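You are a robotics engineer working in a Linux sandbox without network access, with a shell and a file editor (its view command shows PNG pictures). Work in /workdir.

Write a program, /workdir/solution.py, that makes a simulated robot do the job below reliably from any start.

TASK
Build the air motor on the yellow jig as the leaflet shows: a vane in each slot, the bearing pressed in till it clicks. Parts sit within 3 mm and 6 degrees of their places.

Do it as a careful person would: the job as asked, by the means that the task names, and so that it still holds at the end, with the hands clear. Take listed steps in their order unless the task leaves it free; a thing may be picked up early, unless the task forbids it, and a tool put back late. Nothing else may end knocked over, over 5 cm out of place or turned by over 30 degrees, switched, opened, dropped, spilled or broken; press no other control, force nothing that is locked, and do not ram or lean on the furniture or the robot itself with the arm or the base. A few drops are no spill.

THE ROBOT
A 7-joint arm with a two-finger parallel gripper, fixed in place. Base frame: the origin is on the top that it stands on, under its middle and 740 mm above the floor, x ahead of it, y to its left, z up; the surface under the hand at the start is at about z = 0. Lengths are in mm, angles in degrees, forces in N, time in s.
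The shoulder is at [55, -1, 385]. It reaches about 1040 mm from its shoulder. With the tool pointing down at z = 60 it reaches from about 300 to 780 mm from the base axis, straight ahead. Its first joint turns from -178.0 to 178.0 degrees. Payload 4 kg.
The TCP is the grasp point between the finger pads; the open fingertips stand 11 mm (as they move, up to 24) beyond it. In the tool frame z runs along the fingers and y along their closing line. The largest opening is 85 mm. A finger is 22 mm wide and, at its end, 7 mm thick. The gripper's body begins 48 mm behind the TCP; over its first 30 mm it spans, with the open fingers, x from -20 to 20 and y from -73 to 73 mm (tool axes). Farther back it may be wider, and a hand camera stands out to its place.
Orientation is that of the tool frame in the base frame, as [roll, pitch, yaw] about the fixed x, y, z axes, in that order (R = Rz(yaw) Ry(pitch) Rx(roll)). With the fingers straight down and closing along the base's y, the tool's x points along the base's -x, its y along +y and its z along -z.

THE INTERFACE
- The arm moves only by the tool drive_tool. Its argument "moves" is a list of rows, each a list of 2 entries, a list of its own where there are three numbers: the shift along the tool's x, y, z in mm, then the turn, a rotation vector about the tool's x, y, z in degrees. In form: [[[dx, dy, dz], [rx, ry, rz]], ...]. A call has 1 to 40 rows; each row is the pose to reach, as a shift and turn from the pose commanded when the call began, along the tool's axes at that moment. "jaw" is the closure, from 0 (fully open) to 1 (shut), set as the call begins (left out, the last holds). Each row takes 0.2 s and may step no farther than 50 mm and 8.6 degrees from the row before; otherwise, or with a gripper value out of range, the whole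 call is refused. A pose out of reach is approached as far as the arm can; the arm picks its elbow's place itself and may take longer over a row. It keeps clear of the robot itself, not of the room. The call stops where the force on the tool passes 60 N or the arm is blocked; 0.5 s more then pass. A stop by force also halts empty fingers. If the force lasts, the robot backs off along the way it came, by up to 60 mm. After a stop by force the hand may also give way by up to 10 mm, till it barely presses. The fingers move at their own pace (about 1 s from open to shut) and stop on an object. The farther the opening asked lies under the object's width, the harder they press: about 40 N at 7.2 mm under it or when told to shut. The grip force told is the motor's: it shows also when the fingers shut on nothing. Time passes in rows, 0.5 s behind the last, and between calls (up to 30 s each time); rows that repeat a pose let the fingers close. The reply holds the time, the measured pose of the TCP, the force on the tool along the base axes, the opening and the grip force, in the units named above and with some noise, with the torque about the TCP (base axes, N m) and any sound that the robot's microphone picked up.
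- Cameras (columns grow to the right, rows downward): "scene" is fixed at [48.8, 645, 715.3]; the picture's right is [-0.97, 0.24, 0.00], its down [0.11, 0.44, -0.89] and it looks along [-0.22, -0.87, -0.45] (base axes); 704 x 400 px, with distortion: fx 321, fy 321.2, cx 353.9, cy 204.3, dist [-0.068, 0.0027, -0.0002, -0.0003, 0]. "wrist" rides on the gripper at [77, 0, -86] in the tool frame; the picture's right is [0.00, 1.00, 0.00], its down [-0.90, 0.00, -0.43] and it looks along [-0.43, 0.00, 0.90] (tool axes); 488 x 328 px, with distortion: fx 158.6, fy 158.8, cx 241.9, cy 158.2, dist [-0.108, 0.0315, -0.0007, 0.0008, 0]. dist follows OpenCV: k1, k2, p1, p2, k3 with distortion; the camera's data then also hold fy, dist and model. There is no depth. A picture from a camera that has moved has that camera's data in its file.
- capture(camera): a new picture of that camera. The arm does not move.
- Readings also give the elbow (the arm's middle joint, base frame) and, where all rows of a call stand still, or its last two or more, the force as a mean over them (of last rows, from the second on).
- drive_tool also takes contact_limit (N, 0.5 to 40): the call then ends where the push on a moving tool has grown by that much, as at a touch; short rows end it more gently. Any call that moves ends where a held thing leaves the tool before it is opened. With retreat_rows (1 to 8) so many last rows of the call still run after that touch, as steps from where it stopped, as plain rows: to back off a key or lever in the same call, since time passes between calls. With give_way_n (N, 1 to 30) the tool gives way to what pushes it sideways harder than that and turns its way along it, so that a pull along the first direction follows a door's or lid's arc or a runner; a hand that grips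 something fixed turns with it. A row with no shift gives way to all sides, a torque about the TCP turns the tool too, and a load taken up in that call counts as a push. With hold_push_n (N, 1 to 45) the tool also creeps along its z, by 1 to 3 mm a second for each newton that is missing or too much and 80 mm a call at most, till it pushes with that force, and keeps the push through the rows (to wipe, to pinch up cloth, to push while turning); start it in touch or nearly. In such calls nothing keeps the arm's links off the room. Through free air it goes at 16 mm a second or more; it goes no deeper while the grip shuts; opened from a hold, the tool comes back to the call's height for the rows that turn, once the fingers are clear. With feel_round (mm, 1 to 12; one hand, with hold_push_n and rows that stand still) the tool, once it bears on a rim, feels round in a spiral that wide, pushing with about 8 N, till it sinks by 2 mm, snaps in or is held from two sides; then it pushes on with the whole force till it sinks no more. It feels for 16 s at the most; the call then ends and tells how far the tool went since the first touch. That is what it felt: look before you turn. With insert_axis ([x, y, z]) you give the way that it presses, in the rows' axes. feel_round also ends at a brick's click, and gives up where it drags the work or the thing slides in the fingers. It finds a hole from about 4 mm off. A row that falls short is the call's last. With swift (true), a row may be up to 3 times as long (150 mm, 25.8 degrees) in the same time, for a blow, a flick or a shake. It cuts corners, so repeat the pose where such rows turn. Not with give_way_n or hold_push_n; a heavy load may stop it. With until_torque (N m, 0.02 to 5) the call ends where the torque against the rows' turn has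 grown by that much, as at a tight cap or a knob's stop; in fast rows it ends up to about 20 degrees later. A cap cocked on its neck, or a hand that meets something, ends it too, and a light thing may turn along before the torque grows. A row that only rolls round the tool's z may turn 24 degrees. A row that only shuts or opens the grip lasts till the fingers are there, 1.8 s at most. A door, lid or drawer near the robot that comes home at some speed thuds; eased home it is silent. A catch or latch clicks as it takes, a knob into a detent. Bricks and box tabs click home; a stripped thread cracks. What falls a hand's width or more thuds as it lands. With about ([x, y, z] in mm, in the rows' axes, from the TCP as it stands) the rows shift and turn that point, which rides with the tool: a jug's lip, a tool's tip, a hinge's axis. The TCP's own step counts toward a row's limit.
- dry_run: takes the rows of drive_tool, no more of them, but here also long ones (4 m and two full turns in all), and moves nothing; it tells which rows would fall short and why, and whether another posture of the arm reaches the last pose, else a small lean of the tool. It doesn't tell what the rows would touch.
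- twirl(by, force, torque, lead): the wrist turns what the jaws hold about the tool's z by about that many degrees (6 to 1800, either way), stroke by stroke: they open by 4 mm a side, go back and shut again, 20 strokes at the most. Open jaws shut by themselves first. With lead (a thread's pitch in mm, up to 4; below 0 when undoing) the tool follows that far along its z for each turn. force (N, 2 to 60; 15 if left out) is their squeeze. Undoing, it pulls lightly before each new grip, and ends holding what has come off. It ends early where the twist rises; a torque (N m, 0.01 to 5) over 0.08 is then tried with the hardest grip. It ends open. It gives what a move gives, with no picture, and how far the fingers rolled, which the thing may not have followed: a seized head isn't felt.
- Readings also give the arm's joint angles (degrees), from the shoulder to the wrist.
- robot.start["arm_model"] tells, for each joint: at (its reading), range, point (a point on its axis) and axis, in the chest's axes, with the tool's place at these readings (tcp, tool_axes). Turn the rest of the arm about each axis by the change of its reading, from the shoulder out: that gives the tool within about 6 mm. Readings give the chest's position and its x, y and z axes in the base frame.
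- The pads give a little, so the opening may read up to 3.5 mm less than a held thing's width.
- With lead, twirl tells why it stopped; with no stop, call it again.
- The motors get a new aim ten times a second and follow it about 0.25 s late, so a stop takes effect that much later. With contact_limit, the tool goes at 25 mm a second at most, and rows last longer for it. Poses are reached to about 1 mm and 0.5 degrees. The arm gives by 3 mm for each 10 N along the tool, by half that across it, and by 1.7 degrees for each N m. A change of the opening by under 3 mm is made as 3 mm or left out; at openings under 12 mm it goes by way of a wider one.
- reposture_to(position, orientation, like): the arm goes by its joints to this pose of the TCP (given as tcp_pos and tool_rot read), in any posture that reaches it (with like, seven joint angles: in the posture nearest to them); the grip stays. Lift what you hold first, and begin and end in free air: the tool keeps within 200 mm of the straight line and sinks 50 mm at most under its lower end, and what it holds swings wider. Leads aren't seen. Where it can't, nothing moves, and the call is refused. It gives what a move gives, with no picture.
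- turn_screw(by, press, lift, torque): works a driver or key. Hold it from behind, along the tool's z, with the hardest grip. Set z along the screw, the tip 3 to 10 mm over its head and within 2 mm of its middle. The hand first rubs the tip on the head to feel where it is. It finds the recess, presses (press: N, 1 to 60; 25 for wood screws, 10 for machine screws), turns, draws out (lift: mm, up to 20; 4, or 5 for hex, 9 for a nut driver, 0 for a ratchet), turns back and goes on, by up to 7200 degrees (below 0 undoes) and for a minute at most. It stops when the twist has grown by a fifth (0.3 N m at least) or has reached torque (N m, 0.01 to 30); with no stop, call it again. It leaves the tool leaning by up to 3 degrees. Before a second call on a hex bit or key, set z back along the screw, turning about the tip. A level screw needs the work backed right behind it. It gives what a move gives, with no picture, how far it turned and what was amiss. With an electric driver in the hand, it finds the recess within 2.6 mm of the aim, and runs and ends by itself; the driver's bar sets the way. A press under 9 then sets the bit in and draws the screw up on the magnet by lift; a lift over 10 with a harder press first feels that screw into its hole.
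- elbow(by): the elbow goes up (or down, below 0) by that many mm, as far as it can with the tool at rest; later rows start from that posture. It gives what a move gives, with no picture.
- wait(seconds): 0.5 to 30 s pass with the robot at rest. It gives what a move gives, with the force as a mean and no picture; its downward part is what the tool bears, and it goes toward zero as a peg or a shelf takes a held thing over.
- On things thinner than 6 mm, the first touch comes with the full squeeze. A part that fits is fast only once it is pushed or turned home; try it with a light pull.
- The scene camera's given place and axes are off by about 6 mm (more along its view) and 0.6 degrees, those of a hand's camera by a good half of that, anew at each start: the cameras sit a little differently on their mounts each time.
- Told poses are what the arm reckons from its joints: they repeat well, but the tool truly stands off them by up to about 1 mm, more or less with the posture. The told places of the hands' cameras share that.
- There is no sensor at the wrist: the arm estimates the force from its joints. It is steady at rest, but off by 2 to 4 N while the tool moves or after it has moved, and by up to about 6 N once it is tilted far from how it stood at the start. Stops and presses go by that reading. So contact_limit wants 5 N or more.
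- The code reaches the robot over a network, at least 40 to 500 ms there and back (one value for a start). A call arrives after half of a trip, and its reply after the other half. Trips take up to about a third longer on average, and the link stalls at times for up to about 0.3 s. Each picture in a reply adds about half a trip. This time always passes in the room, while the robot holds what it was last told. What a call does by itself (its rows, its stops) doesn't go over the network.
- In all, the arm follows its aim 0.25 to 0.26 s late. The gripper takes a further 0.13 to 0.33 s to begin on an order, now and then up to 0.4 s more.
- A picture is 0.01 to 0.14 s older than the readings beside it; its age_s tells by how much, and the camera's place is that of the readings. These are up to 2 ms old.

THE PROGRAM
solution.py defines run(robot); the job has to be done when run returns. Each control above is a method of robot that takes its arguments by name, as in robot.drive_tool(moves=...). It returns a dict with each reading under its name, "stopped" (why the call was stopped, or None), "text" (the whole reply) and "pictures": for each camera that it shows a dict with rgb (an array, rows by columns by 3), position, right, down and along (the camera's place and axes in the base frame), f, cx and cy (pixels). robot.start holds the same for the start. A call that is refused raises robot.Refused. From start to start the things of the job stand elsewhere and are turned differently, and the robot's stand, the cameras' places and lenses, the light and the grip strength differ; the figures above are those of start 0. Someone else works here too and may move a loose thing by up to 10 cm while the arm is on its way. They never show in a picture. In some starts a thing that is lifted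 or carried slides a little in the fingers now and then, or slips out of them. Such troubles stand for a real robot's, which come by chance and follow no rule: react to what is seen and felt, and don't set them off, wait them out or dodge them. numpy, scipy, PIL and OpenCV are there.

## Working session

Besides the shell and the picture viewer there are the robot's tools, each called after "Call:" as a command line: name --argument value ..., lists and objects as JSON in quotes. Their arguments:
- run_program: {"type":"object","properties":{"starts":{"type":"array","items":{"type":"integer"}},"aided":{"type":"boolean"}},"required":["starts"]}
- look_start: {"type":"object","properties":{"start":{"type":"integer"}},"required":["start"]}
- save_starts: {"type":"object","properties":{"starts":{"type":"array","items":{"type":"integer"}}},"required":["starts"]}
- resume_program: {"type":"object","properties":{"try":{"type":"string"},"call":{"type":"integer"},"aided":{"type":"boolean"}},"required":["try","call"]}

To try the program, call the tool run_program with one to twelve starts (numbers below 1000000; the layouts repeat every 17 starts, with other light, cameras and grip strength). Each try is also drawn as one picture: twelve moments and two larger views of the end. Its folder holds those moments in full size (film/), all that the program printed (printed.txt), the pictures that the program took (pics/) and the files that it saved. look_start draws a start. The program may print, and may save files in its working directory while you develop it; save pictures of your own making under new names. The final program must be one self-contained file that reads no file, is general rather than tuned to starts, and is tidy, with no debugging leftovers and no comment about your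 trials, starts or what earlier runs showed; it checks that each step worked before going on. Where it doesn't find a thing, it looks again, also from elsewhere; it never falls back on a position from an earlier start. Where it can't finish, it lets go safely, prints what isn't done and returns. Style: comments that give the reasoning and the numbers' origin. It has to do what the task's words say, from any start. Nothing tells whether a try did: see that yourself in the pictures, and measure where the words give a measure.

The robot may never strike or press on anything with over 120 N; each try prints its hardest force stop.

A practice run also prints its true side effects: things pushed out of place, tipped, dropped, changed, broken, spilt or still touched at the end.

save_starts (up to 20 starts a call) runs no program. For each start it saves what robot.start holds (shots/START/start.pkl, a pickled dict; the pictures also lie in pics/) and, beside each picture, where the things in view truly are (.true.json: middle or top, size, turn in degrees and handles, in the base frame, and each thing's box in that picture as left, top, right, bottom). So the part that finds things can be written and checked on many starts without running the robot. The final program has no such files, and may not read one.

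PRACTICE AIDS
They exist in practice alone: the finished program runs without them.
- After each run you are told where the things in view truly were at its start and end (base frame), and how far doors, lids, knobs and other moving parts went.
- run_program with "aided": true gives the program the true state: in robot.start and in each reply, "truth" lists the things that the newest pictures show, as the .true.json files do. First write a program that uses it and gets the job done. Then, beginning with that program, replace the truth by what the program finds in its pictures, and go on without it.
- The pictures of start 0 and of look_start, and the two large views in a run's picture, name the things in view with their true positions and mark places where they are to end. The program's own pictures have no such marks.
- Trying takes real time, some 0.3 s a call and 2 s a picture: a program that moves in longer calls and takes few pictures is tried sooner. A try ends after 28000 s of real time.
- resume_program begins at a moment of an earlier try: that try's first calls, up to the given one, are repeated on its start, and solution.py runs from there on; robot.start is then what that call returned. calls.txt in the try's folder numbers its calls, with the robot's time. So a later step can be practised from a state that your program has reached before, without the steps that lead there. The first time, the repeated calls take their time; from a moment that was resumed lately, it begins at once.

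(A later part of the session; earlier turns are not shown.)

```bash
cd /workdir && cat src/30_jig.py src/35_parts.py
```

```text
# ---------------------------------------------------------------- the jig

def jig_model():
    """The jig's edges, at the places where close pictures from all sides put them."""
    def beside_cup(points, across, eye):
        seen = turned_away(points, across, eye)
        for z in (20.0, 33.0, JIG_RIM_TOP):
            sight = points + (eye - points) * (z - points[:, 2:]) / (eye[2] - points[:, 2:])
            seen &= np.hypot(sight[:, 0], sight[:, 1]) > JIG_RIM_R + 3
        return seen

    def against_bench(points, across, eye):
        behind = points + (points - eye) * (points[:, 2:] - JIG_BASE_TOP) / (eye[2] - points[:, 2:])
        return turned_away(points, across, eye) & (np.abs(behind[:, :2]) > np.add(JIG_HALF, 3)).any(1)

    a, b = JIG_HALF
    z = JIG_BASE_TOP - 2.0      # the paint ends under a 2 mm bevel
    model = []
    for channel in ("yellow", "r"):
        for s in (-1, 1):
            model.append(line((s * a, -0.9 * b, z), (s * a, 0.9 * b, z), (s, 0, 0), 12, channel, -1, beside_cup))
            model.append(line((-0.9 * a, s * b, z), (0.9 * a, s * b, z), (0, s, 0), 18, channel, -1, beside_cup))
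    return model + [ring(32.9, JIG_RIM_TOP, "r", -1, against_bench),
                    ring(27.6, JIG_RIM_TOP - 1.3, "yellow", 1, facing),
                    ring(26.7, JIG_FLOOR + 1.2, "b", -1, turned_away),
                    ring(6.8, JIG_FLOOR - 0.3, "b", 1)]


JIG = jig_model()


def blobs(mask, least):
    """The pixels (column, row) of each connected patch with at least so many of them."""
    labels, count = ndimage.label(mask, np.ones((3, 3)))
    patches = [np.argwhere(labels[box] == k + 1)[:, ::-1] + [box[1].start, box[0].start]
               for k, box in enumerate(ndimage.find_objects(labels, count))]
    return [patch for patch in patches if len(patch) >= least]


def spot_jig(view):
    """The jig's rough pose (its yaw only up to a half turn) and how well it shows.
    The leaflet's drawings of it lose, as they are darker than the paper around them."""
    best = None, 0.0
    yellow = (view.channels["yellow"] > 0.4 * view.channels["r"]) & (view.channels["r"] > 90)
    for patch in blobs(yellow & (view.clear > 0), 60):
        points = view.on_level(patch, 20.0)
        middle = points.mean(0)
        if not 40 < np.ptp(points[:, :2], axis=0).max() < 260 or apart(middle, (0, 0)) > 900:
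            continue
        poses = [standing(middle[0], middle[1], 0.0, yaw) for yaw in range(0, 180, 10)]
        pose, _ = scan([view], JIG, poses, 30.0, 5.0, span=2.0)
        poses = [standing(*pose.p, pose.yaw + d) for d in (-6, -3, 0, 3, 6)]
        best = max(best, scan([view], JIG, poses, 6.0, 1.5, span=1.5), key=lambda found: found[1])
    return best


def calibrate(views, jig):
    """Solves for the jig's pose and the camera mount's error together, from views that
    look at the jig from several sides. Gives both and the share of edge points that fit."""
    def pose_of(x):
        return standing(jig.p[0] + x[6], jig.p[1] + x[7], 0.0, jig.yaw + x[8])

    # Until the mount is known, each view needs its own fit to pick the right edges.
    poses = []
    for view in views:
        rough = [standing(jig.p[0], jig.p[1], z, jig.yaw) for z in (-8, -4, 0, 4, 8)]
        poses.append(fit_standing([view], JIG, scan([view], JIG, rough, 18.0, 1.5, 1.5)[0], rise=8.0)[0])
    x = np.r_[views[0].mount, 0.0, 0.0, 0.0]
    for width in (2.0, 1.5, 1.2):
        found = [find_edges(view, JIG, pose, width) for view, pose in zip(views, poses)]

        def misses(y):
            pose = pose_of(y)
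            return np.concatenate([((view.project(pose(points), y[:6]) - pixels) * normals).sum(1)
                                   for view, (points, pixels, normals, _) in zip(views, found)])
        for _ in range(2):
            x = solve(misses, x, np.zeros(9), (6, 6, 6, 0.4, 0.4, 0.4, 30, 30, 10))
        for view in views:
            view.set_mount(x[:6])
        poses = [pose_of(x)] * len(views)
    return pose_of(x), x[:6], float((np.abs(misses(x)) < 0.7).sum() / sum(f[3] for f in found))


def label_to_front(views, jig):
    """Settles the jig's half turn by its white label, which lies on the pin's side."""
    label = np.array([[x, y, JIG_BASE_TOP] for x in range(-18, 19, 3) for y in (-39.0, -36.5)])
    whiteness = []
    for half_turn in (0.0, 180.0):
        pose = standing(*jig.p, jig.yaw + half_turn)
        values = np.ravel([view.values("b", pose(label)) for view in views])
        # The cup hides the label in some views, so only the brighter values count.
        whiteness.append(np.nanpercentile(values, 80))
    return standing(*jig.p, jig.yaw + 180.0 * int(whiteness[1] > whiteness[0]))


# ---------------------------------------------------------------- the parts' looks

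def slot_sides():
    """For both walls of each of the rotor's six slots: its way out and the way to that wall."""
    return [(out, s * np.cross(UP, out)) for out in towards(np.arange(0.0, 360.0, 60.0))
            for s in (-1, 1)]


def rotor_face_model():
    """The slots in the rotor's face and the bright end of its shaft. Seen from about 30
    degrees off its axis, machined faces are bright and slots and bores are dark.
    In the cool channel a slot is still dark when it has its orange vane."""
    def past_shaft(points, across, eye):
        seen = np.full(len(points), eye[2] > ROTOR_LEN)
        for z in np.linspace(ROTOR_FACE, ROTOR_LEN, 5):
            sight = points + (eye - points) * (z - ROTOR_FACE) / (eye[2] - ROTOR_FACE)
            seen &= np.hypot(sight[:, 0], sight[:, 1]) > SHAFT_R + 1.0
        return seen

    walls = []
    for out, side in slot_sides():
        start = side * SLOT_WIDTH / 2 + ROTOR_FACE * UP
        walls.append(line(start + 9.0 * out, start + 16.0 * out, side, 5, "cool", 1, past_shaft))
    return [joined(walls), ring(SHAFT_R - 0.7, ROTOR_LEN, "grey", -1)]


def lying_rotor_model():
    """The slots along the rotor's side, the ends of its body and its bright shaft."""
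    def in_front(points, across, eye):
        sight = (eye - points)[:, :2]
        return (sight * points[:, :2]).sum(1) > 0.5 * ROTOR_R * np.linalg.norm(sight, axis=1)

    lips = []
    for out, side in slot_sides():
        start = side * SLOT_WIDTH / 2 + out * (ROTOR_R - 0.3)
        lips.append(line(start + (PINION_LEN + 3) * UP, start + (ROTOR_FACE - 3) * UP, side,
                         8, "grey", 1, in_front))
    return [joined(lips), flank(SHAFT_R, ROTOR_FACE + 4, ROTOR_LEN - 1, "grey", -1),
            ring(ROTOR_R, PINION_LEN, "grey", 0, in_front), ring(ROTOR_R, ROTOR_FACE, "grey", 0, in_front),
            ring(SHAFT_R - 0.3, ROTOR_LEN, "grey", 0, facing), flank(6.3, 1.0, 12.0, "grey", 0)]


def dowel_hole(z, channel):
    return ring(2.2, z, channel, 1, centre=(0.0, -PIN_AT))


def above_rack(points, across, eye):
    return outline(points, across, eye) & (points[:, 2] > RACK_TOP - RACK_FLOOR + 3.0)


ROTOR_EDGES = rotor_face_model()
LYING_ROTOR_EDGES = lying_rotor_model()
CYLINDER_EDGES = [ring(CYLINDER_R - 0.2, CYLINDER_LEN, "grey", -1),
                  ring(BORE_R, CYLINDER_LEN, "grey", 1, centre=(0.0, BORE_SHIFT)),
                  dowel_hole(CYLINDER_LEN, "grey")]
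PLATE_EDGES = [ring(PLATE_R, PLATE_FLANGE, "red", -1, turned_away),
               ring(PLATE_R, PLATE_FLANGE, "r", -1, facing),
               ring(BOSS_R, PLATE_LEN, "r", -1), ring(13.35, PLATE_LEN, "r", 1),
               ring(5.0, PLATE_FLANGE, "red", 1, turned_away), dowel_hole(PLATE_FLANGE, "red")]
BEARING_EDGES = [ring(radius, BEARING_LEN, "r", sign)
                 for radius, sign in ((12.9, -1), (10.74, 1), (7.6, -1), (5.2, 1))]
VANE_EDGES = [box(VANE_WIDTH / 2, VANE_THICK / 2, VANE_LEN, "red", 1.5)]
RACKED_VANE_EDGES = [edge._replace(seen=above_rack) for edge in VANE_EDGES]
RACK_SLOTS = [standing((k - 2.5) * RACK_PITCH, 0.0, RACK_FLOOR, 90.0) for k in range(6)]
RACK_EDGES = [frame(*RACK_HALF, RACK_TOP, "warm", 3.0)]
```

```bash
cd /workdir && cat src/36_kinds.py src/37_chart.py
```

```text
# ---------------------------------------------------------------- the parts, and how to hold them

# A way to hold a part: its width there, the opening on the way to it, the height in the part
# of the fingertips' lowest corner, how much higher their edge may cross the part's axis when
# the hand leans, and the headings in the part's frame that it can be held from.
Hold = namedtuple("Hold", "width opening height slack headings")
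# The same for a part on its side: how far under its axis that corner goes, and where along it.
SideHold = namedtuple("SideHold", "width opening depth height")
Grip = namedtuple("Grip", "width opening pose cost")    # pose: the tool's, in the part's frame
ALL_ROUND = range(0, 360, 15)


@dataclass(eq=False)
class Kind:
    name: str
    edges: list
    period: int         # the turn after which it fits again
    sections: tuple     # (radius, top) of the cylinders that it consists of
    home: float         # the height of its underside when it is built in
    release: float      # ... and when the fingers let go of it
    holds: tuple        # the best one first

    @property
    def length(self):
        return self.sections[-1][1]

    def middle(self, pose):
        return pose(self.length / 2 * UP)

    def hull(self, pose):
        """Points that the part lies between."""
        if self is VANE:
            return pose(corners((-VANE_WIDTH / 2, -VANE_THICK / 2, 0), (VANE_WIDTH / 2, VANE_THICK / 2, VANE_LEN)))
        round_it = towards(np.arange(0.0, 360.0, 22.5))
        return pose(np.vstack([radius * round_it + z * UP for radius, top in self.sections for z in (0.0, top)]))


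# The fingers have to end above the jig's rim (47) for the rotor and the cylinder, and above the
# plate's boss (95) for the bearing, which is therefore only started by hand.
ROTOR = Kind("rotor", ROTOR_EDGES, 60, ((ROTOR_R, ROTOR_FACE), (SHAFT_R, ROTOR_LEN)),
             JIG_FLOOR - PINION_LEN, JIG_FLOOR - PINION_LEN,
             (Hold(35.4, 56, 34, 8, ALL_ROUND), Hold(35.4, 46, 42, 4, ALL_ROUND)))
CYLINDER = Kind("cylinder", CYLINDER_EDGES, 360, ((CYLINDER_R, CYLINDER_LEN),), JIG_FLOOR, JIG_FLOOR,
                (Hold(54, 74, 14, 8, ALL_ROUND), Hold(54, 64, 22, 4, ALL_ROUND)))
PLATE = Kind("end plate", PLATE_EDGES, 360, ((PLATE_R, PLATE_FLANGE), (BOSS_R, PLATE_LEN)),
             MOTOR_FACE, MOTOR_FACE, (Hold(32.8, 46, 8, 2, ALL_ROUND), Hold(54, 68, 1.5, 2, ALL_ROUND)))
BEARING = Kind("bearing", BEARING_EDGES, 30, ((BEARING_R, BEARING_LEN),),
               MOTOR_FACE + PLATE_FLANGE, MOTOR_FACE + PLATE_LEN - 2.5,
               (Hold(26, 40, 3, 1.5, ALL_ROUND), Hold(26, 33, 3, 1.5, ALL_ROUND)))
# A vane ends flush with the rotor, so it always drops the last of its way. Held well down by its
# edges, it is let go 9 deep in its slot, with the fingers above the shaft (96). After that drop it
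# may bounce outward, so where the bore leaves it room to, it is only nipped by its faces and
# taken down till the fingertips are just above the rotor.
VANE = Kind("vane", VANE_EDGES, 180, ((VANE_WIDTH / 2, VANE_LEN),), JIG_FLOOR, MOTOR_FACE - 9,
            (Hold(VANE_WIDTH, 22, 27, 2, (90, 270)),))
VANE_NIP = 4.5
VANE_LOW_RELEASE = JIG_FLOOR + VANE_NIP + 0.8
END_FOR_END = Pose(VANE_LEN * UP, turn("x", 180.0))


def by_corner(corner, side, heading, lean, width):
    """The tool's pose that has a corner of the fingertips at this point: that towards the
    heading for side = 1, the other for side = -1."""
    axes = hand((0, 0, 0), heading, lean).R
    return Pose(corner - axes @ [-side * FINGER_HALF, 0.0, tip_reach(width)], axes)


def upright_grips(kind):
    """The hand leans about its closing line, so that the pads stay flat on the part."""
    for rank, hold in enumerate(kind.holds):
        for lean in (0, 10, -10, 20, -20, 30, -30, 40, -40, 50):
            side, slope = np.copysign(1, lean), np.radians(abs(lean))
            out = min(FINGER_HALF * np.cos(slope), hold.slack / max(np.tan(slope), 1e-3))
            for heading in hold.headings:
                corner = side * out * towards(heading) + hold.height * UP
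                yield Grip(hold.width, hold.opening, by_corner(corner, side, heading, lean, hold.width),
                           3.0 * rank + (lean / 15.0) ** 2)


def nips():
    """A vane by its faces, with the fingers so far to one side that they pass the rotor's shaft."""
    height = VANE_LEN - VANE_NIP + tip_reach(VANE_THICK)
    for side in (-1, 1):
        for heading in (0.0, 180.0):
            yield Grip(VANE_THICK, 14.0, hand([6.5 * side, 0.0, height], heading), 20.0)


def side_grips(hold, sky):
    """Grips on a lying part that has the heading `sky` of its own frame uppermost. With the hand
    leaning towards the part's top end, the turn that stands the part up leaves the hand leaning
    the other way, still above the work."""
    for lean in (30, 45, 60, 75, 90, 105, 120):
        # Beyond the upright, the fingertips' other corner is the lower one.
        side, height = (-1, hold.height) if lean <= 90 else (1, hold.height - 2 * FINGER_HALF)
        corner = -hold.depth * towards(sky) + height * UP
        for way, heading in ((1, sky), (-1, sky + 180.0)):
            yield Grip(hold.width, hold.opening,
                       by_corner(corner, way * side, heading, way * lean, hold.width),
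                       ((lean - 90) / 25.0) ** 2)


def fallen_vane_grips(pose):
    """A vane lies flat or on edge, and either end may become its top. Close beside a wall it
    is taken by its ends, with the fingers off to the open side."""
    sky = 90.0 * round(bearing_of(pose.R[2]) / 90.0)
    width, depth = (VANE_WIDTH, VANE_THICK / 2 - 0.4) if sky % 180 else (VANE_THICK, VANE_WIDTH / 2 - 1.5)
    for grip in side_grips(SideHold(width, width + 11.0, depth, VANE_LEN - 3.5), sky):
        yield grip
        yield grip._replace(pose=END_FOR_END @ standing(0, 0, 0, -2 * sky) @ grip.pose)
    flat = Pose(VANE_LEN / 2 * UP, np.c_[towards(sky + 90.0), UP, towards(sky)])
    for offset in (0.0, -5.0, 5.0, -9.0, 9.0):
        for heading in (0.0, 180.0):
            yield Grip(VANE_LEN, VANE_LEN + 10.0, flat @ hand([offset, 0.0, tip_reach(VANE_LEN) - depth], heading),
                       3.0 + abs(offset) / 3)


def presses_on(pose):
    """Ways to set the shut fingertips on a lying vane: flat and reaching past its axis by
    so much, or with a corner. Where it leans on something, its lower end is the best place."""
    half_height = np.abs(pose.R[2, :2]) @ (VANE_WIDTH / 2, VANE_THICK / 2)
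    for along in (6.0, VANE_LEN / 2, VANE_LEN - 6.0):
        top = pose(along * UP) + half_height * UP
        for rank, (lean, past) in enumerate(((0, 11), (0, 4), (0, 0), (20, 0), (-20, 0), (40, 0), (-40, 0))):
            side = np.copysign(1, lean)
            for heading in ALL_ROUND:
                tool = by_corner(top + past * towards(heading), side, heading, lean, 0.0)
                yield Grip(0.0, 0.0, pose.inverse() @ tool, rank + top[2] + abs(along - VANE_LEN / 2) / 10)


def grips_on(kind, pose):
    if not is_lying(pose):
        return list(upright_grips(kind)) + (list(nips()) if kind is VANE else [])
    if kind is VANE:
        return list(fallen_vane_grips(pose))
    return list(side_grips(SideHold(35.4, 52, 12.0, 50.0), bearing_of(pose.R[2])))


# ---------------------------------------------------------------- keeping clear

# Something to keep clear of: a rectangle, grown by a radius, and all that lies under its top.
Solid = namedtuple("Solid", "pose half radius top")


def post(pose, radius, top):
    return Solid(pose, (0.0, 0.0), radius, top)


def solids_of(kind, pose):
    if is_lying(pose):
        radius = kind.sections[0][0]
        middle = standing(*kind.middle(pose), bearing_of(pose.R[:, 2]))
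        return [Solid(middle, (kind.length / 2, radius), 0.0, min(radius, middle.p[2]))]
    if kind is VANE:
        return [Solid(pose, (VANE_WIDTH / 2, VANE_THICK / 2), 0.0, VANE_LEN)]
    return [post(pose, radius, top) for radius, top in kind.sections]


def gap(points, solids):
    """The least room beside the points. Over a solid a millimetre counts as eight,
    because the fingers have to work just above the bench and the motor."""
    least = np.inf
    for solid in solids:
        local = (points - solid.pose.p) @ solid.pose.R
        beyond = np.maximum(np.abs(local[:, :2]) - solid.half, 0.0)
        least = min(least, np.maximum(np.hypot(*beyond.T) - solid.radius,
                                      8.0 * (local[:, 2] - solid.top)).min())
    return least


@lru_cache(maxsize=None)
def hand_points(*openings):
    """Points all through the hand at these openings, with its camera and the wrist."""
    camera, wrist = ((35, -45, -120), (102, 45, -64)), ((-50, -50, -340), (50, 50, -110))
    points = []
    for low, high in [camera, wrist] + [box for w in openings for box in hand_boxes(w)]:
        spacing = 4.0 + max(10.0 - high[2], 0.0) / 8      # finest at the fingertips
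        lines = [np.linspace(a, b, int((b - a) / spacing) + 2) for a, b in zip(low, high)]
        points.append(np.stack(np.meshgrid(*lines), -1).reshape(-1, 3))
    return np.vstack(points)


# ---------------------------------------------------------------- the bench from above

class Chart:
    """Top-down maps of the bench, blended from several views. A thing is sharp in the map
    that is made for the height of its top; what lies higher or lower is smeared."""
    CELL = 1.5

    def __init__(self, views, jig):
        self.views, self.jig, self.maps = views, jig, {}
        x, y = np.meshgrid(np.arange(-450, 600, self.CELL), np.arange(-400, 350, self.CELL))
        self.points = jig(np.dstack([x, y, np.zeros_like(x)]))
        self.free = np.hypot(self.points[..., 0], self.points[..., 1]) > STAND_R + 10
        self.leaflet = self.find_leaflet()

    def level(self, z):
        if z not in self.maps:
            points = self.points[::4, ::4] + z * UP     # in between, the pixels are interpolated
            columns, rows = np.float32(np.indices(self.free.shape)[::-1] / 4)
            sums, weights = 0.0, 0.0
            for view in self.views:
                eye = view.camera().p
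                steepness = (eye[2] - z) / np.linalg.norm(points - eye, axis=-1)
                fine = cv2.remap(np.float32(np.dstack([view.project(points), steepness])),
                                 columns, rows, cv2.INTER_LINEAR, borderMode=cv2.BORDER_REPLICATE)
                pixels = np.ascontiguousarray(fine[..., :2])
                weight = cv2.remap(view.clear, pixels, None, cv2.INTER_NEAREST) * fine[..., 2] ** 6
                sums += weight[..., None] * cv2.remap(view.colours, pixels, None, cv2.INTER_LINEAR)
                weights += weight
            # What no view shows is filled with the bench's grey.
            self.maps[z] = channels_of((sums + 100 * 1e-4) / (weights + 1e-4)[..., None])
        return self.maps[z]

    def find_leaflet(self):
        """The pose of the middle of the leaflet's lower edge, or None. Its drawings would
        pass for parts, so it is struck from the area that is searched."""
        paper = (self.level(8.0)["b"] > 135) & self.free
        paper[:int(480 / self.CELL)] = False        # it stands behind the jig
        patches = blobs(paper, 3000)
        if not patches:
            return None
        hull = cv2.convexHull(np.int32(max(patches, key=len)))
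        cover = cv2.fillConvexPoly(np.zeros(paper.shape, np.uint8), hull, 1)
        self.free &= cv2.dilate(cover, np.ones((9, 9))) == 0
        ends = cv2.approxPolyDP(hull, 5.0, True)[:, 0]
        # The outline runs anticlockwise, so the lower edge is the side that gains most x.
        k = np.argmax(np.roll(ends[:, 0], -1) - ends[:, 0])
        left, right = (self.points[row, column] for column, row in np.roll(ends, -k, 0)[:2])
        return standing(*(left + right) / 2, bearing_of(right - left))

    def template(self, half, values_at):
        x, y = np.meshgrid(*[np.arange(-(half // self.CELL), half // self.CELL + 1) * self.CELL] * 2)
        return values_at(x, y)

    def matches(self, image, templates, count):
        """The places where one of the templates (NaN: doesn't matter) fits best, each as
        (score, point, which template). The score is the correlation; a floor under the
        image's spread keeps faint stains from scoring like real things."""
        image, scores = np.float32(image), []
        for template in templates:
            inside = np.float32(np.isfinite(template)) / np.isfinite(template).sum()
            pattern = np.nan_to_num((template - np.nanmean(template)) / np.nanstd(template))
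            mean = cv2.filter2D(image, -1, inside)
            spread = np.maximum(cv2.filter2D(image * image, -1, inside) - mean * mean, 0)
            scores.append(cv2.filter2D(image, -1, pattern * inside) / np.sqrt(spread + 15.0 ** 2))
        best = np.max(scores, 0) * self.free
        peaks = np.argwhere((best == ndimage.maximum_filter(best, 15)) & (best > 0.1))
        peaks = sorted(map(tuple, peaks), key=lambda peak: -best[peak])[:count]
        return [(float(best[peak]), self.points[peak], int(np.argmax([s[peak] for s in scores])))
                for peak in peaks]

    def round_things(self, z, channel, profile, count=3):
        """Matches a profile of (outer radius, value) steps."""
        radii, values = np.transpose(profile)
        template = self.template(radii[-1], lambda x, y: np.append(values, np.nan)[
            np.searchsorted(radii, np.hypot(x, y))])
        return [(score, point) for score, point, _ in
                self.matches(self.level(z)[channel], [template], count)]

    def oblong_things(self, image, half_x, half_y, count=3):
        """Matches a bright rectangle with a dark border, turned every way."""
        def turned(x, y, angle):
            u, v, _ = np.abs(np.dstack([x, y, 0 * x]) @ turn("z", angle)).transpose(2, 0, 1)
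            beyond = np.maximum(u - half_x, v - half_y)
            return np.where(beyond < 8.0, beyond < 0.0, np.nan)

        angles = np.arange(0.0, 180.0, 5.0 if half_x > 50 else 15.0)
        templates = [self.template(np.hypot(half_x, half_y) + 8, lambda x, y: turned(x, y, angle))
                     for angle in angles]
        return [(score, standing(*point, self.jig.yaw + angles[k]))
                for score, point, k in self.matches(image, templates, count)]

    def tinted(self, z, redness, tolerance):
        """100 where the map is a brown or orange with this share of red over green."""
        level = self.level(z)
        red, yellow = level["red"] / (level["r"] + 10), level["yellow"] / (level["r"] + 10)
        return 100 * np.exp(-((red - redness) / tolerance) ** 2 - ((yellow - 0.2) / 0.17) ** 2)
```

```bash
cd /workdir && cat src/40_arm.py src/50_setup.py src/60_bench.py
```

```text
# ---------------------------------------------------------------- the arm

SHOULDER = np.array([60.0, 0.0, 385.0])     # from the arm model, as are the lengths below
WRIST = np.array([0.0, 0.0, -310.0])        # in the tool frame
SAFE_Z = MOTOR_TOP + 10.0                   # nothing on the bench but the leaflet is this high


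def twist_of(pose):
    """About the angle of the last joint: 0 with the camera looking at the robot."""
    return wrap(heading_and_tilt(pose)[0] - bearing_of(pose.p - SHOULDER) - 180.0)


def strain(pose):
    """How awkward a pose is for the arm; infinite if it is out of reach. The wrist gets from
    243 to 735 from the shoulder, and the last joint to 175 degrees; the margins leave the elbow
    some play. Leaning by over 56 degrees, the forearm would come down among the things."""
    stretch, twist = np.linalg.norm(pose(WRIST) - SHOULDER), twist_of(pose)
    if not 265.0 < stretch < 718.0 or abs(twist) > 145.0 or pose.R[2, 2] > -0.55:
        return np.inf
    return (twist / 80.0) ** 2 + max(stretch - 680.0, 300.0 - stretch, 0.0) / 15.0


def within_reach(pose):
    return np.isfinite(strain(pose))


def drawn_in(pose):
    """The pose, moved towards or away from the robot if the wrist is too far or too near."""
    wrist = pose(WRIST) - SHOULDER
    level = np.sqrt(max(np.clip(np.linalg.norm(wrist), 260.0, 724.0) ** 2 - wrist[2] ** 2, 0.0))
    return pose.shifted((level - np.hypot(*wrist[:2])) * towards(bearing_of(wrist)))


def viewpoint(point, distance, twist, tilt, ahead=0.0):
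    """The tool's pose that has a point at this distance from the camera, `ahead` degrees
    past the picture's middle towards the fingers."""
    heading = bearing_of(point - SHOULDER) + 180.0 + twist
    axes = hand((0, 0, 0), heading, tilt).R
    ray = turn("y", -ahead) @ CAMERA_AXES[2]
    return Pose(point - axes @ (CAMERA_AT + distance * ray), axes)


def rows(start, goal, step, spin=None):
    """Poses from start to goal, along an arc round the robot so as not to cut close to it.
    `spin` picks the way round for the heading."""
    if spin is None:
        spin = wrap(heading_and_tilt(goal)[0] - heading_and_tilt(start)[0])
    lean = Rotation.from_matrix(start.R.T @ turn("z", -spin) @ goal.R).as_rotvec(degrees=True)
    swing = wrap(bearing_of(goal.p - SHOULDER) - bearing_of(start.p - SHOULDER))
    first, last = start.p - SHOULDER, turn("z", -swing) @ (goal.p - SHOULDER)
    way = np.hypot(np.linalg.norm(last - first),
                   np.radians(swing) * max(np.hypot(*first[:2]), np.hypot(*last[:2])))
    count = int(max(way / step, (abs(spin) + np.linalg.norm(lean)) / 8.0) - 1e-6) + 1
    return [Pose(SHOULDER + turn("z", s * swing) @ (first + s * (last - first)),
                 turn("z", s * spin) @ start.R @ Rotation.from_rotvec(s * lean, degrees=True).as_matrix())
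            for s in np.arange(1, count + 1) / count]


class Arm:
    """Moves the robot by poses in the base frame and keeps its latest readings."""

    def __init__(self, robot):
        self.robot = robot
        self.mount = np.zeros(6)
        self.load = np.zeros((0, 3))    # the corners of what is held, in the tool frame
        self.note(robot.start)
        self.aim = self.pose            # the commanded pose, which rows count from

    def note(self, reply):
        self.reply = reply
        self.opening = reply["gripper_width"]
        self.pose = Pose(reply["tcp_pos"],
                         Rotation.from_euler("xyz", reply["tool_rot"], degrees=True).as_matrix())

    def drive(self, poses, **options):
        """Runs rows through these poses. Tells whether it came to the last one."""
        # 20 rows turn by less than a half turn, so their rotation vectors don't wrap.
        for first in range(0, len(poses), 20):
            part = poses[first:first + 20]
            steps = [self.aim.inverse() @ pose for pose in part]
            self.note(self.robot.drive_tool(
                moves=[[s.p.tolist(), Rotation.from_matrix(s.R).as_rotvec(degrees=True).tolist()]
                       for s in steps], **options))
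            miss = part[-1].inverse() @ self.pose
            if (self.reply["stopped"] or np.linalg.norm(miss.p) > 5.0
                    or Rotation.from_matrix(miss.R).magnitude() > np.radians(3.0)):
                if 'changed by as much' not in (self.reply["stopped"] or ''): log('  short:', miss.p, (self.reply["stopped"] or '')[:90], self.reply['joint angles'], self.reply.get('heard', ''))  # dev
                self.aim = self.pose
                return False
            self.aim = part[-1]
        return True

    def move(self, goal, step=20.0, **options):
        """Goes to a pose nearby; a last still row lets the arm come to rest."""
        return self.drive(rows(self.aim, goal, step) + [goal], **options)

    def raised(self, pose, floor=SAFE_Z):
        """The pose, lifted if need be till the hand and its load are above the floor,
        which is a height or a function that gives one under each point."""
        points = pose(np.vstack([hand_points(0.0, round(self.opening)), self.load]))
        heights = floor(points) if callable(floor) else floor
        return pose.shifted(max((heights - points[:, 2]).max(), 0.0) * UP)

    def travel(self, goal, floor=SAFE_Z, step=30.0, **options):
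        """Goes up, across and down to a pose, with the last joint kept off its stops."""
        self.keep_posture(floor)
        for _ in range(2):
            start, last_joint = self.aim, self.reply["joint angles"][6]
            spin = (twist_of(goal) - last_joint - wrap(twist_of(start) - last_joint)
                    + wrap(bearing_of(goal.p - SHOULDER) - bearing_of(start.p - SHOULDER)))
            across = [drawn_in(self.raised(pose, floor)) for pose in [start] + rows(start, goal, step, spin)]
            way = [start] + across + [goal, goal]
            if self.drive([row for a, b in zip(way, way[1:]) for row in rows(a, b, step + 5.0)], **options):
                return
            if self.reply["stopped"]:
                raise Trouble(self.reply["stopped"])
            self.unwind()       # a joint has run into its stop
        raise Trouble("the arm can't reach that place")

    def keep_posture(self, floor):
        """The arm picks its own posture, and that drifts: the elbow sinks to one side, and
        a strong lean of the hand can flip the wrist over."""
        sideways = np.cross(UP, towards(bearing_of(self.pose(WRIST) - SHOULDER)))
        if abs((self.reply["elbow"] - SHOULDER) @ sideways) > 170.0:
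            self.move(self.raised(self.aim, floor))
            self.note(self.robot.elbow(by=400.0))
            log('  elbow', self.reply['joint angles'], self.pose.p - self.aim.p)  # dev
        if abs(self.reply["joint angles"][4]) > 125.0:
            self.unwind()

    def unwind(self):
        """Takes the plain posture. The tool may sink by 50 and stray by 200 on the way,
        so this is done well above the leaflet, whose top is at 270."""
        self.move(drawn_in(self.raised(self.aim, 340.0)))
        outward = bearing_of(self.aim.p - SHOULDER)
        plain = hand(SHOULDER + 420.0 * towards(outward), outward + 180.0)
        self.note(self.robot.reposture_to(
            position=plain.p.tolist(), like=[outward, 20, 0, 100, 0, 60, 0],
            orientation=Rotation.from_matrix(plain.R).as_euler("xyz", degrees=True).tolist()))
        self.aim = self.pose if self.reply["stopped"] else plain
        log('  unwind', self.reply['joint angles'], self.pose.p - self.aim.p)  # dev

    def lower(self, goal, limit=7.0):
        """Goes down to a pose but stops at a touch. Tells how far above it the tool is."""
        self.drive(rows(self.aim, goal, 5.0) + [goal], contact_limit=limit)
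        return self.pose.p[2] - goal.p[2]

    def lift(self, by):
        return self.move(self.aim.shifted(by * UP))

    def feel_round(self, radius, push):
        """Lets the hand search for a hole under what it holds, and push it in."""
        self.drive([self.aim] * 2, hold_push_n=push, feel_round=radius,
                   insert_axis=(-self.aim.R[2]).tolist())
        log('  felt:', [l for l in self.reply['text'].split('\n') if 'since' in l or 'feel' in l or 'felt' in l][:1])  # dev
        self.aim = self.pose

    def wipe(self, way, push):
        """Moves level by `way`, bearing down all along."""
        self.move(self.aim.shifted(way), 5.0, hold_push_n=push, insert_axis=(-self.aim.R[2]).tolist())
        self.aim = self.pose

    def jaws(self, opening):
        self.drive([self.aim], jaw=closure(opening))

    def look(self):
        picture = self.robot.capture(camera="wrist")["pictures"]["wrist"]
        return View(picture, self.pose.p, self.opening, self.mount)


def closure(opening):
    return float(np.clip(1 - opening / JAW_SPAN, 0, 1))


# ---------------------------------------------------------------- getting one's bearings

def search_jig(arm):
    """The jig's rough pose: from the first picture, else from a sweep round the robot.
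    The sweep keeps the starting height and stays near the robot, where there is room."""
    def views():
        yield View(arm.robot.start["pictures"]["wrist"], arm.pose.p, arm.opening, arm.mount)
        azimuth, height = bearing_of(arm.pose.p - SHOULDER), max(arm.pose.p[2], 300.0)
        side = -np.sign(azimuth) or 1.0
        for swing in (25, 0, 50, -25, 75, -50, 100, 125):
            outward = azimuth + side * swing
            twist = np.copysign(90.0, arm.reply["joint angles"][6])  # the picture's width lies outward
            arm.travel(hand(SHOULDER + 400.0 * towards(outward), outward + 180.0 + twist).at_height(height))
            yield arm.look()

    for view in views():
        jig, strength = spot_jig(view)
        if strength > 6.0:      # the jig scores about 8, other yellow things under 4
            return jig
    raise Trouble("the yellow jig is not to be seen")


def measure_jig(arm, rough):
    """Calibrates the camera on the jig and gives the jig's pose. Looks from all round, near
    and far, straight and aslant, keep the mount's shift and its turn apart."""
    side = np.copysign(1.0, arm.reply["joint angles"][6])
    views = []
    for twist, distance, tilt, ahead in ((135, 270, 0, -15), (135, 205, 20, 0), (90, 205, 0, -25),
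                                         (45, 205, 0, 5), (0, 210, -15, -5), (-45, 260, 0, -30),
                                         (-90, 205, 20, 0), (-135, 205, 0, 5)):
        pose = arm.raised(viewpoint(rough([0, 0, 30]), distance, side * twist, tilt, ahead))
        if within_reach(pose):
            # The way to the first of them may lead over the leaflet, so it keeps its height.
            arm.travel(pose, SAFE_Z if views else arm.aim.p[2] - 30.0)
            views.append(arm.look())
    if len(views) < 4:
        raise Trouble("the arm can't look at the jig from enough sides")
    jig, arm.mount, share = calibrate(views, rough)
    log('jig', jig.p, round(jig.yaw, 1), 'mount', arm.mount, 'share %.2f' % share)  # dev
    if share < 0.6:
        raise Trouble("the pictures of the jig don't agree")
    return label_to_front(views, jig)


def look_down_on(arm, point, distance):
    """A picture from about straight above a point, or from the nearest place within reach."""
    outward = towards(bearing_of(point - SHOULDER))
    for shift in sorted(range(-300, 301, 30), key=abs):
        for tilt, ahead in ((15, -10), (25, 0), (0, -20), (-10, -25)):
            pose = viewpoint(point + shift * outward, distance, 0.0, tilt, ahead)
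            if within_reach(pose) and apart(pose.p, SHOULDER) > 260.0:
                arm.travel(pose)
                return arm.look()
    raise Trouble("the arm can't look at the bench")


# ---------------------------------------------------------------- what is where

# Places in the jig's frame to look down on. From 280 mm a picture covers 800 by 550 and shows
# the bearing 15 pixels wide. The second round looks from in between and farther out.
SURVEYS = ([(-220, 60), (-220, -170), (-20, -170), (-20, 80), (180, 80), (180, -170), (360, -150), (360, 80)],
           [(-300, 120), (-120, -50), (-150, -280), (80, -280), (80, -50), (80, 130), (280, -40),
            (300, -280), (440, -40)])
SHAFT_MIDDLE = (ROTOR_FACE + ROTOR_LEN) / 2


class Bench:
    """Knows where things were last seen, looks for them, and says which poses are free."""

    def __init__(self, arm):
        self.arm = arm
        self.jig = measure_jig(arm, search_jig(arm))
        self.built = {}                 # kind: its pose in the motor
        self.guesses = {"rack": []}     # kind: where it may be, the likeliest pose first
        self.racked = set(range(6))     # the rack's slots that should still hold a vane
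        self.survey(SURVEYS[0])

    def survey(self, spots):
        """Charts the bench. The profiles are the parts' brightness from the middle outward."""
        views = [look_down_on(self.arm, self.jig([x, y, 0.0]), 280.0) for x, y in spots]
        for pose in self.racked_vanes():    # smeared, they would pass for vanes that have fallen
            for view in views:
                view.ignore(pose(corners((-7.0, -3.5, RACK_TOP - RACK_FLOOR), (7.0, 3.5, VANE_LEN + 2.0))))
        chart = Chart(views, self.jig)
        shaft_end = [(4.5, 180), (6, 100), (12, 50)]

        def upright(*looks):
            return [(score, standing(*point)) for score, point in chart.round_things(*looks)]
        found = {
            ROTOR: upright(ROTOR_LEN, "grey", shaft_end)
            + [(score, lying(point + ROTOR_R * UP, SHAFT_MIDDLE, 0.0, 0.0))
               for score, point in chart.round_things(ROTOR_R, "grey", shaft_end)],
            CYLINDER: upright(CYLINDER_LEN, "grey", [(19, 20), (22, 80), (27, 150), (32, 85)]),
            PLATE: upright(BEARING_LEN, "red", [(27, 100), (35, 0)]),
            BEARING: upright(BEARING_LEN, "r", [(5.2, 30), (7.6, 160), (10.7, 80), (12.9, 160), (16, 90)]),
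            VANE: [(score, lying(pose.p, VANE_LEN / 2, pose.yaw, 90.0)) for score, pose in
                   chart.oblong_things(chart.tinted(BEARING_LEN, 0.45, 0.15), VANE_LEN / 2, VANE_WIDTH / 2, 4)],
            "rack": chart.oblong_things(chart.tinted(RACK_TOP, 0.27, 0.15), *RACK_HALF),
            "block": chart.oblong_things(chart.tinted(BLOCK_TOP, 0.27, 0.15), *BLOCK_HALF)}
        log('survey', {getattr(k, 'name', k): [round(s, 2) for s, p in sorted(v, key=lambda f: -f[0])[:2]] for k, v in found.items() if k not in self.built})  # dev
        self.guesses = {kind: [pose for _, pose in sorted(scored, key=lambda f: -f[0])]
                        for kind, scored in found.items()}
        self.leaflet = chart.leaflet

    def rack_slots(self):
        return [rack @ slot for rack in self.guesses["rack"][:1] for slot in RACK_SLOTS]

    def racked_vanes(self):
        return [slot for k, slot in enumerate(self.rack_slots()) if k in self.racked]

    def empty_slots(self):
        return [slot for k, slot in enumerate(self.rack_slots()) if k not in self.racked]

    def solids(self, without=None):
        """All that stands on the bench, but for the part whose pose is `without`."""
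        jig = self.jig
        solids = [post(Pose(), 5000.0, -1.0), post(Pose(), STAND_R + 15.0, 300.0),
                  Solid(jig, JIG_HALF, 0.0, JIG_BASE_TOP), post(jig, JIG_RIM_R, JIG_RIM_TOP),
                  post(jig @ Pose([0, -PIN_AT, 0]), 1.75, PIN_TOP)]
        solids += [post(jig @ Pose([x, 0, 0]), 8.0, 15.0) for x in (-50, 50)]       # its bolts
        if self.leaflet:    # 420 by 328, leaning back at 54 degrees; grown by 15
            solids.append(Solid(self.leaflet @ Pose(R=turn("x", 54.0)) @ Pose([0, 164, 0]), (210, 164), 15.0, 15.0))
        solids += [Solid(block, BLOCK_HALF, 2.0, BLOCK_TOP) for block in self.guesses["block"][:1]]
        solids += [Solid(rack, RACK_HALF, 0.5, RACK_TOP) for rack in self.guesses["rack"][:1]]
        things = [(kind, self.built.get(kind) or pose) for kind in (ROTOR, CYLINDER, PLATE, BEARING)
                  for pose in self.guesses[kind][:1]] + [(VANE, pose) for pose in self.racked_vanes()]
        for kind, pose in things:
            if without is None or np.linalg.norm(pose.p - without.p) > 1.0:
                solids += solids_of(kind, pose)
        return solids

    def carrying_floor(self, points):
        """The heights that clear all loose things, wherever somebody may have put them.
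        Towards the jig they rise steeply, to pass over the motor."""
        low = (RACK_FLOOR + VANE_LEN if self.racked else BLOCK_TOP) + 6.0
        beside_jig = np.hypot(*(points - self.jig.p)[:, :2].T) - JIG_RIM_R - 8.0
        return np.clip(SAFE_Z - 2.0 * beside_jig, low, SAFE_Z)

    def views_of(self, point, count=2):
        """Close pictures of a point from different sides. They are taken about 30 degrees off
        the vertical, as the metal parts mirror the dark gripper when seen from straight above."""
        solids, options = self.solids(), []
        for tilt, ahead in ((0, 3), (10, 13), (-10, -7), (20, 20), (-20, -17), (-30, -22), (30, 20), (40, 20)):
            for twist in range(-120, 121, 30):
                for distance in range(160, 290, 10):
                    pose = viewpoint(point, distance, twist, tilt, ahead)
                    if (within_reach(pose) and self.arm.raised(pose, SAFE_Z - 25.0).p[2] == pose.p[2]
                            and gap(pose(hand_points(JAW_SPAN)), solids) > 30.0):
                        hidden = gap(np.linspace(point, pose(CAMERA_AT), 20)[3:], solids) < 5.0
                        options.append((strain(pose) + abs(tilt) / 5 + distance / 20 + 10 * hidden, twist, pose))
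                        break
        views, twists = [], []
        for _ in range(count if options else 0):
            _, twist, pose = min(options, key=lambda o: o[0] + sum(max(90 - abs(o[1] - t), 0) / 10 for t in twists))
            self.arm.travel(pose, jaw=0.0)
            views.append(self.arm.look())
            twists.append(twist)
        return views

    def measure(self, kind, guess):
        """The thing's pose from close pictures, or None if it isn't within 12 mm of the guess."""
        if kind == "rack":
            views = self.views_of(guess(RACK_TOP * UP))
        elif kind is VANE:
            views = self.views_of(kind.middle(guess) + 5.0 * UP, 3)
        else:
            views = self.views_of(guess((kind.length - 8.0) * UP))
        if not views:
            return None
        if kind == "rack":
            pose, share = measure_rack(views, guess)
            log('measure rack', pose.p, round(pose.yaw, 1), 'share %.2f' % share)  # dev
            return pose if share > 0.75 else None
        if kind is VANE:
            fits = measure_fallen_vane(views, kind.middle(guess))
            fits += [measure_racked_vane(views, slot) for slot in self.empty_slots()
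                     if apart(slot.p, kind.middle(guess)) < 30.0]
        else:
            fits = measure_lying_rotor(views, guess) if is_lying(guess) else measure_upright(views, kind, guess)
        pose, share = max(fits, key=lambda found: found[1])
        log('measure', kind.name, kind.middle(pose), round(pose.yaw, 1), 'share %.2f' % share, 'tilt %.0f roll %.0f' % (np.degrees(np.arccos(pose.R[2, 2].clip(-1, 1))), np.degrees(np.arcsin(min(abs(pose.R[2, 0]), 1)))) * int(pose.R[2, 2] < .999), truth(views[-1], kind, pose), [round(s, 2) for p, s in fits])  # dev
        # Where there is no such thing, up to half of the edge points fit by chance.
        return pose if share > 0.58 else None

    def locate(self, kind):
        """Measures a thing where it was last seen; if it isn't there, searches the bench anew."""
        for spots in (None,) + SURVEYS:
            if spots:
                self.survey(spots)
            for guess in self.guesses[kind][:4]:
                pose = self.measure(kind, guess)
                if pose:
                    self.guesses[kind] = [pose]
                    return pose
        raise Trouble("can't find the " + getattr(kind, "name", kind))

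    def free_spot(self, near):
        """The place with most room round it, well within reach and close to `near`."""
        solids = self.solids()[1:]
        spots = [self.jig([x, y, 0.0]) for x in range(-200, 301, 20) for y in range(-240, 141, 20)]
        return max((spot for spot in spots if 380.0 < apart(spot, SHOULDER) < 560.0),
                   key=lambda spot: min(gap(spot[None], solids), 90.0) - 0.05 * apart(spot, near))


def best_of(values):
    return max((value for value in values if np.isfinite(value)), default=-1.0)


def warmth_on_motor(views, face, points):
    """How much warmer than the cylinder's steel these points are, as a share of the steel's
    brightness: about -0.05 for an empty slot and 0.2 to 0.5 for a vane."""
    steel, warmth = face + 25.0 * towards(np.arange(0, 360, 10)), []
    for view in views:
        red, blue = (np.median(view.sample(channel, view.project(steel))) for channel in "rb")
        warmth.append(np.mean(view.values("r", points) / red - view.values("b", points) / blue))
    return warmth


def settled(kind, pose):
    """Pictures tell heights only to about 2 mm, so a part that is that near to the top of
    the bench, the jig's base, the rack, the block or the motor is taken to rest on it."""
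    lowest = kind.hull(pose)[:, 2].min()
    sink = min((lowest - top for top in (0.0, JIG_BASE_TOP, RACK_TOP, BLOCK_TOP, MOTOR_FACE)), key=abs)
    return pose.shifted(-sink * UP) if abs(sink) < 3.5 else pose


def measure_rack(views, guess):
    poses = [standing(*guess.p, guess.yaw + d) for d in (-4, -2, 0, 2, 4)]
    return fit_standing(views, RACK_EDGES, scan(views, RACK_EDGES, poses, 12.0, 1.5)[0])


def measure_racked_vane(views, slot):
    """The slot gives the pose. With next to nothing to search, far fewer edges fit by chance
    than in the other fits (a quarter at most), which the added share makes up for."""
    pose, _ = scan(views, RACKED_VANE_EDGES, [slot], 2.0, 0.5)
    return slot, fit_standing(views, RACKED_VANE_EDGES, pose, spin=3.0)[1] + 0.15


def measure_upright(views, kind, guess):
    """Scans for the place, then for the yaw, and fits both and the height. The part may stand
    higher than guessed: on the jig's base, or not quite home."""
    x, y, z = guess.p
    fits = []
    for rise in (0.0, 4.0, 8.0):
        poses = [standing(x, y, z + rise, k * kind.period / 8) for k in range(8)]
        pose, _ = scan(views, kind.edges, poses, 12.0, 1.5)
        pose, _ = scan(views, kind.edges, [standing(*pose.p, yaw) for yaw in range(0, kind.period, 5)], 1.5, 0.75)
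        fits.append(fit_standing(views, kind.edges, pose, rise=4.0))
    pose, share = max(fits, key=lambda found: found[1])
    return [fit_standing(views, kind.edges, settled(kind, pose)) if pose.p[2] < 12.0 else (pose, share)]


def measure_lying_rotor(views, guess):
    """Only the place of its bright shaft is known from the chart."""
    point = guess(SHAFT_MIDDLE * UP)
    poses = [lying(point, SHAFT_MIDDLE, a, roll) for a in range(0, 360, 6) for roll in range(0, 60, 15)]
    pose, _ = scan(views, LYING_ROTOR_EDGES, poses, 6.0, 2.0, span=1.5)
    pose, _ = fit_free(views, LYING_ROTOR_EDGES, pose, ROTOR_LEN / 2, (3, 3, 5), (3, 3, 10))
    level = lying(pose.p, 0.0, bearing_of(pose.R[:, 2]), bearing_of([-pose.R[2, 0], pose.R[2, 1]]))
    return [fit_standing(views, LYING_ROTOR_EDGES, level.at_height(guess.p[2]), spin=5.0)]


def measure_fallen_vane(views, near):
    """It may lie on top of something, or lean on it with one end. Gives a fit for it lying
    flat and one for it on edge."""
    half, ground = VANE_LEN / 2, MOTOR_FACE if near[2] > JIG_RIM_TOP else 0.0
    poses = [lying(np.array([near[0], near[1], ground + z]), half, a, 90.0)
             for z in range(2, 35, 4) for a in range(0, 180, 9)]
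    pose, _ = scan(views, VANE_EDGES, poses, 15.0, 2.5, span=2.0)
    middle, direction, fits = VANE.middle(pose), bearing_of(pose.R[:, 2]), []
    for roll in (90.0, 0.0):
        poses = [lying(middle + z * UP, half, direction + a, roll, pitch)
                 for z in (-3, 0, 3) for a in (-4, 0, 4) for pitch in range(-50, 51, 10)]
        pose, _ = scan(views, VANE_EDGES, poses, 3.0, 1.5, span=1.5)
        pose, _ = fit_free(views, VANE_EDGES, pose, half, (3, 3, 3), (5, 5, 0.1))
        upward = pose.R[:, 2] * np.sign(pose.R[2, 2])
        pitch = np.degrees(np.arcsin(upward[2]))
        pose = lying(VANE.middle(pose), half, bearing_of(upward), roll, pitch if pitch > 7.0 else 0.0)
        fits.append(fit_standing(views, VANE_EDGES, settled(VANE, pose), spin=5.0))
    return fits
```

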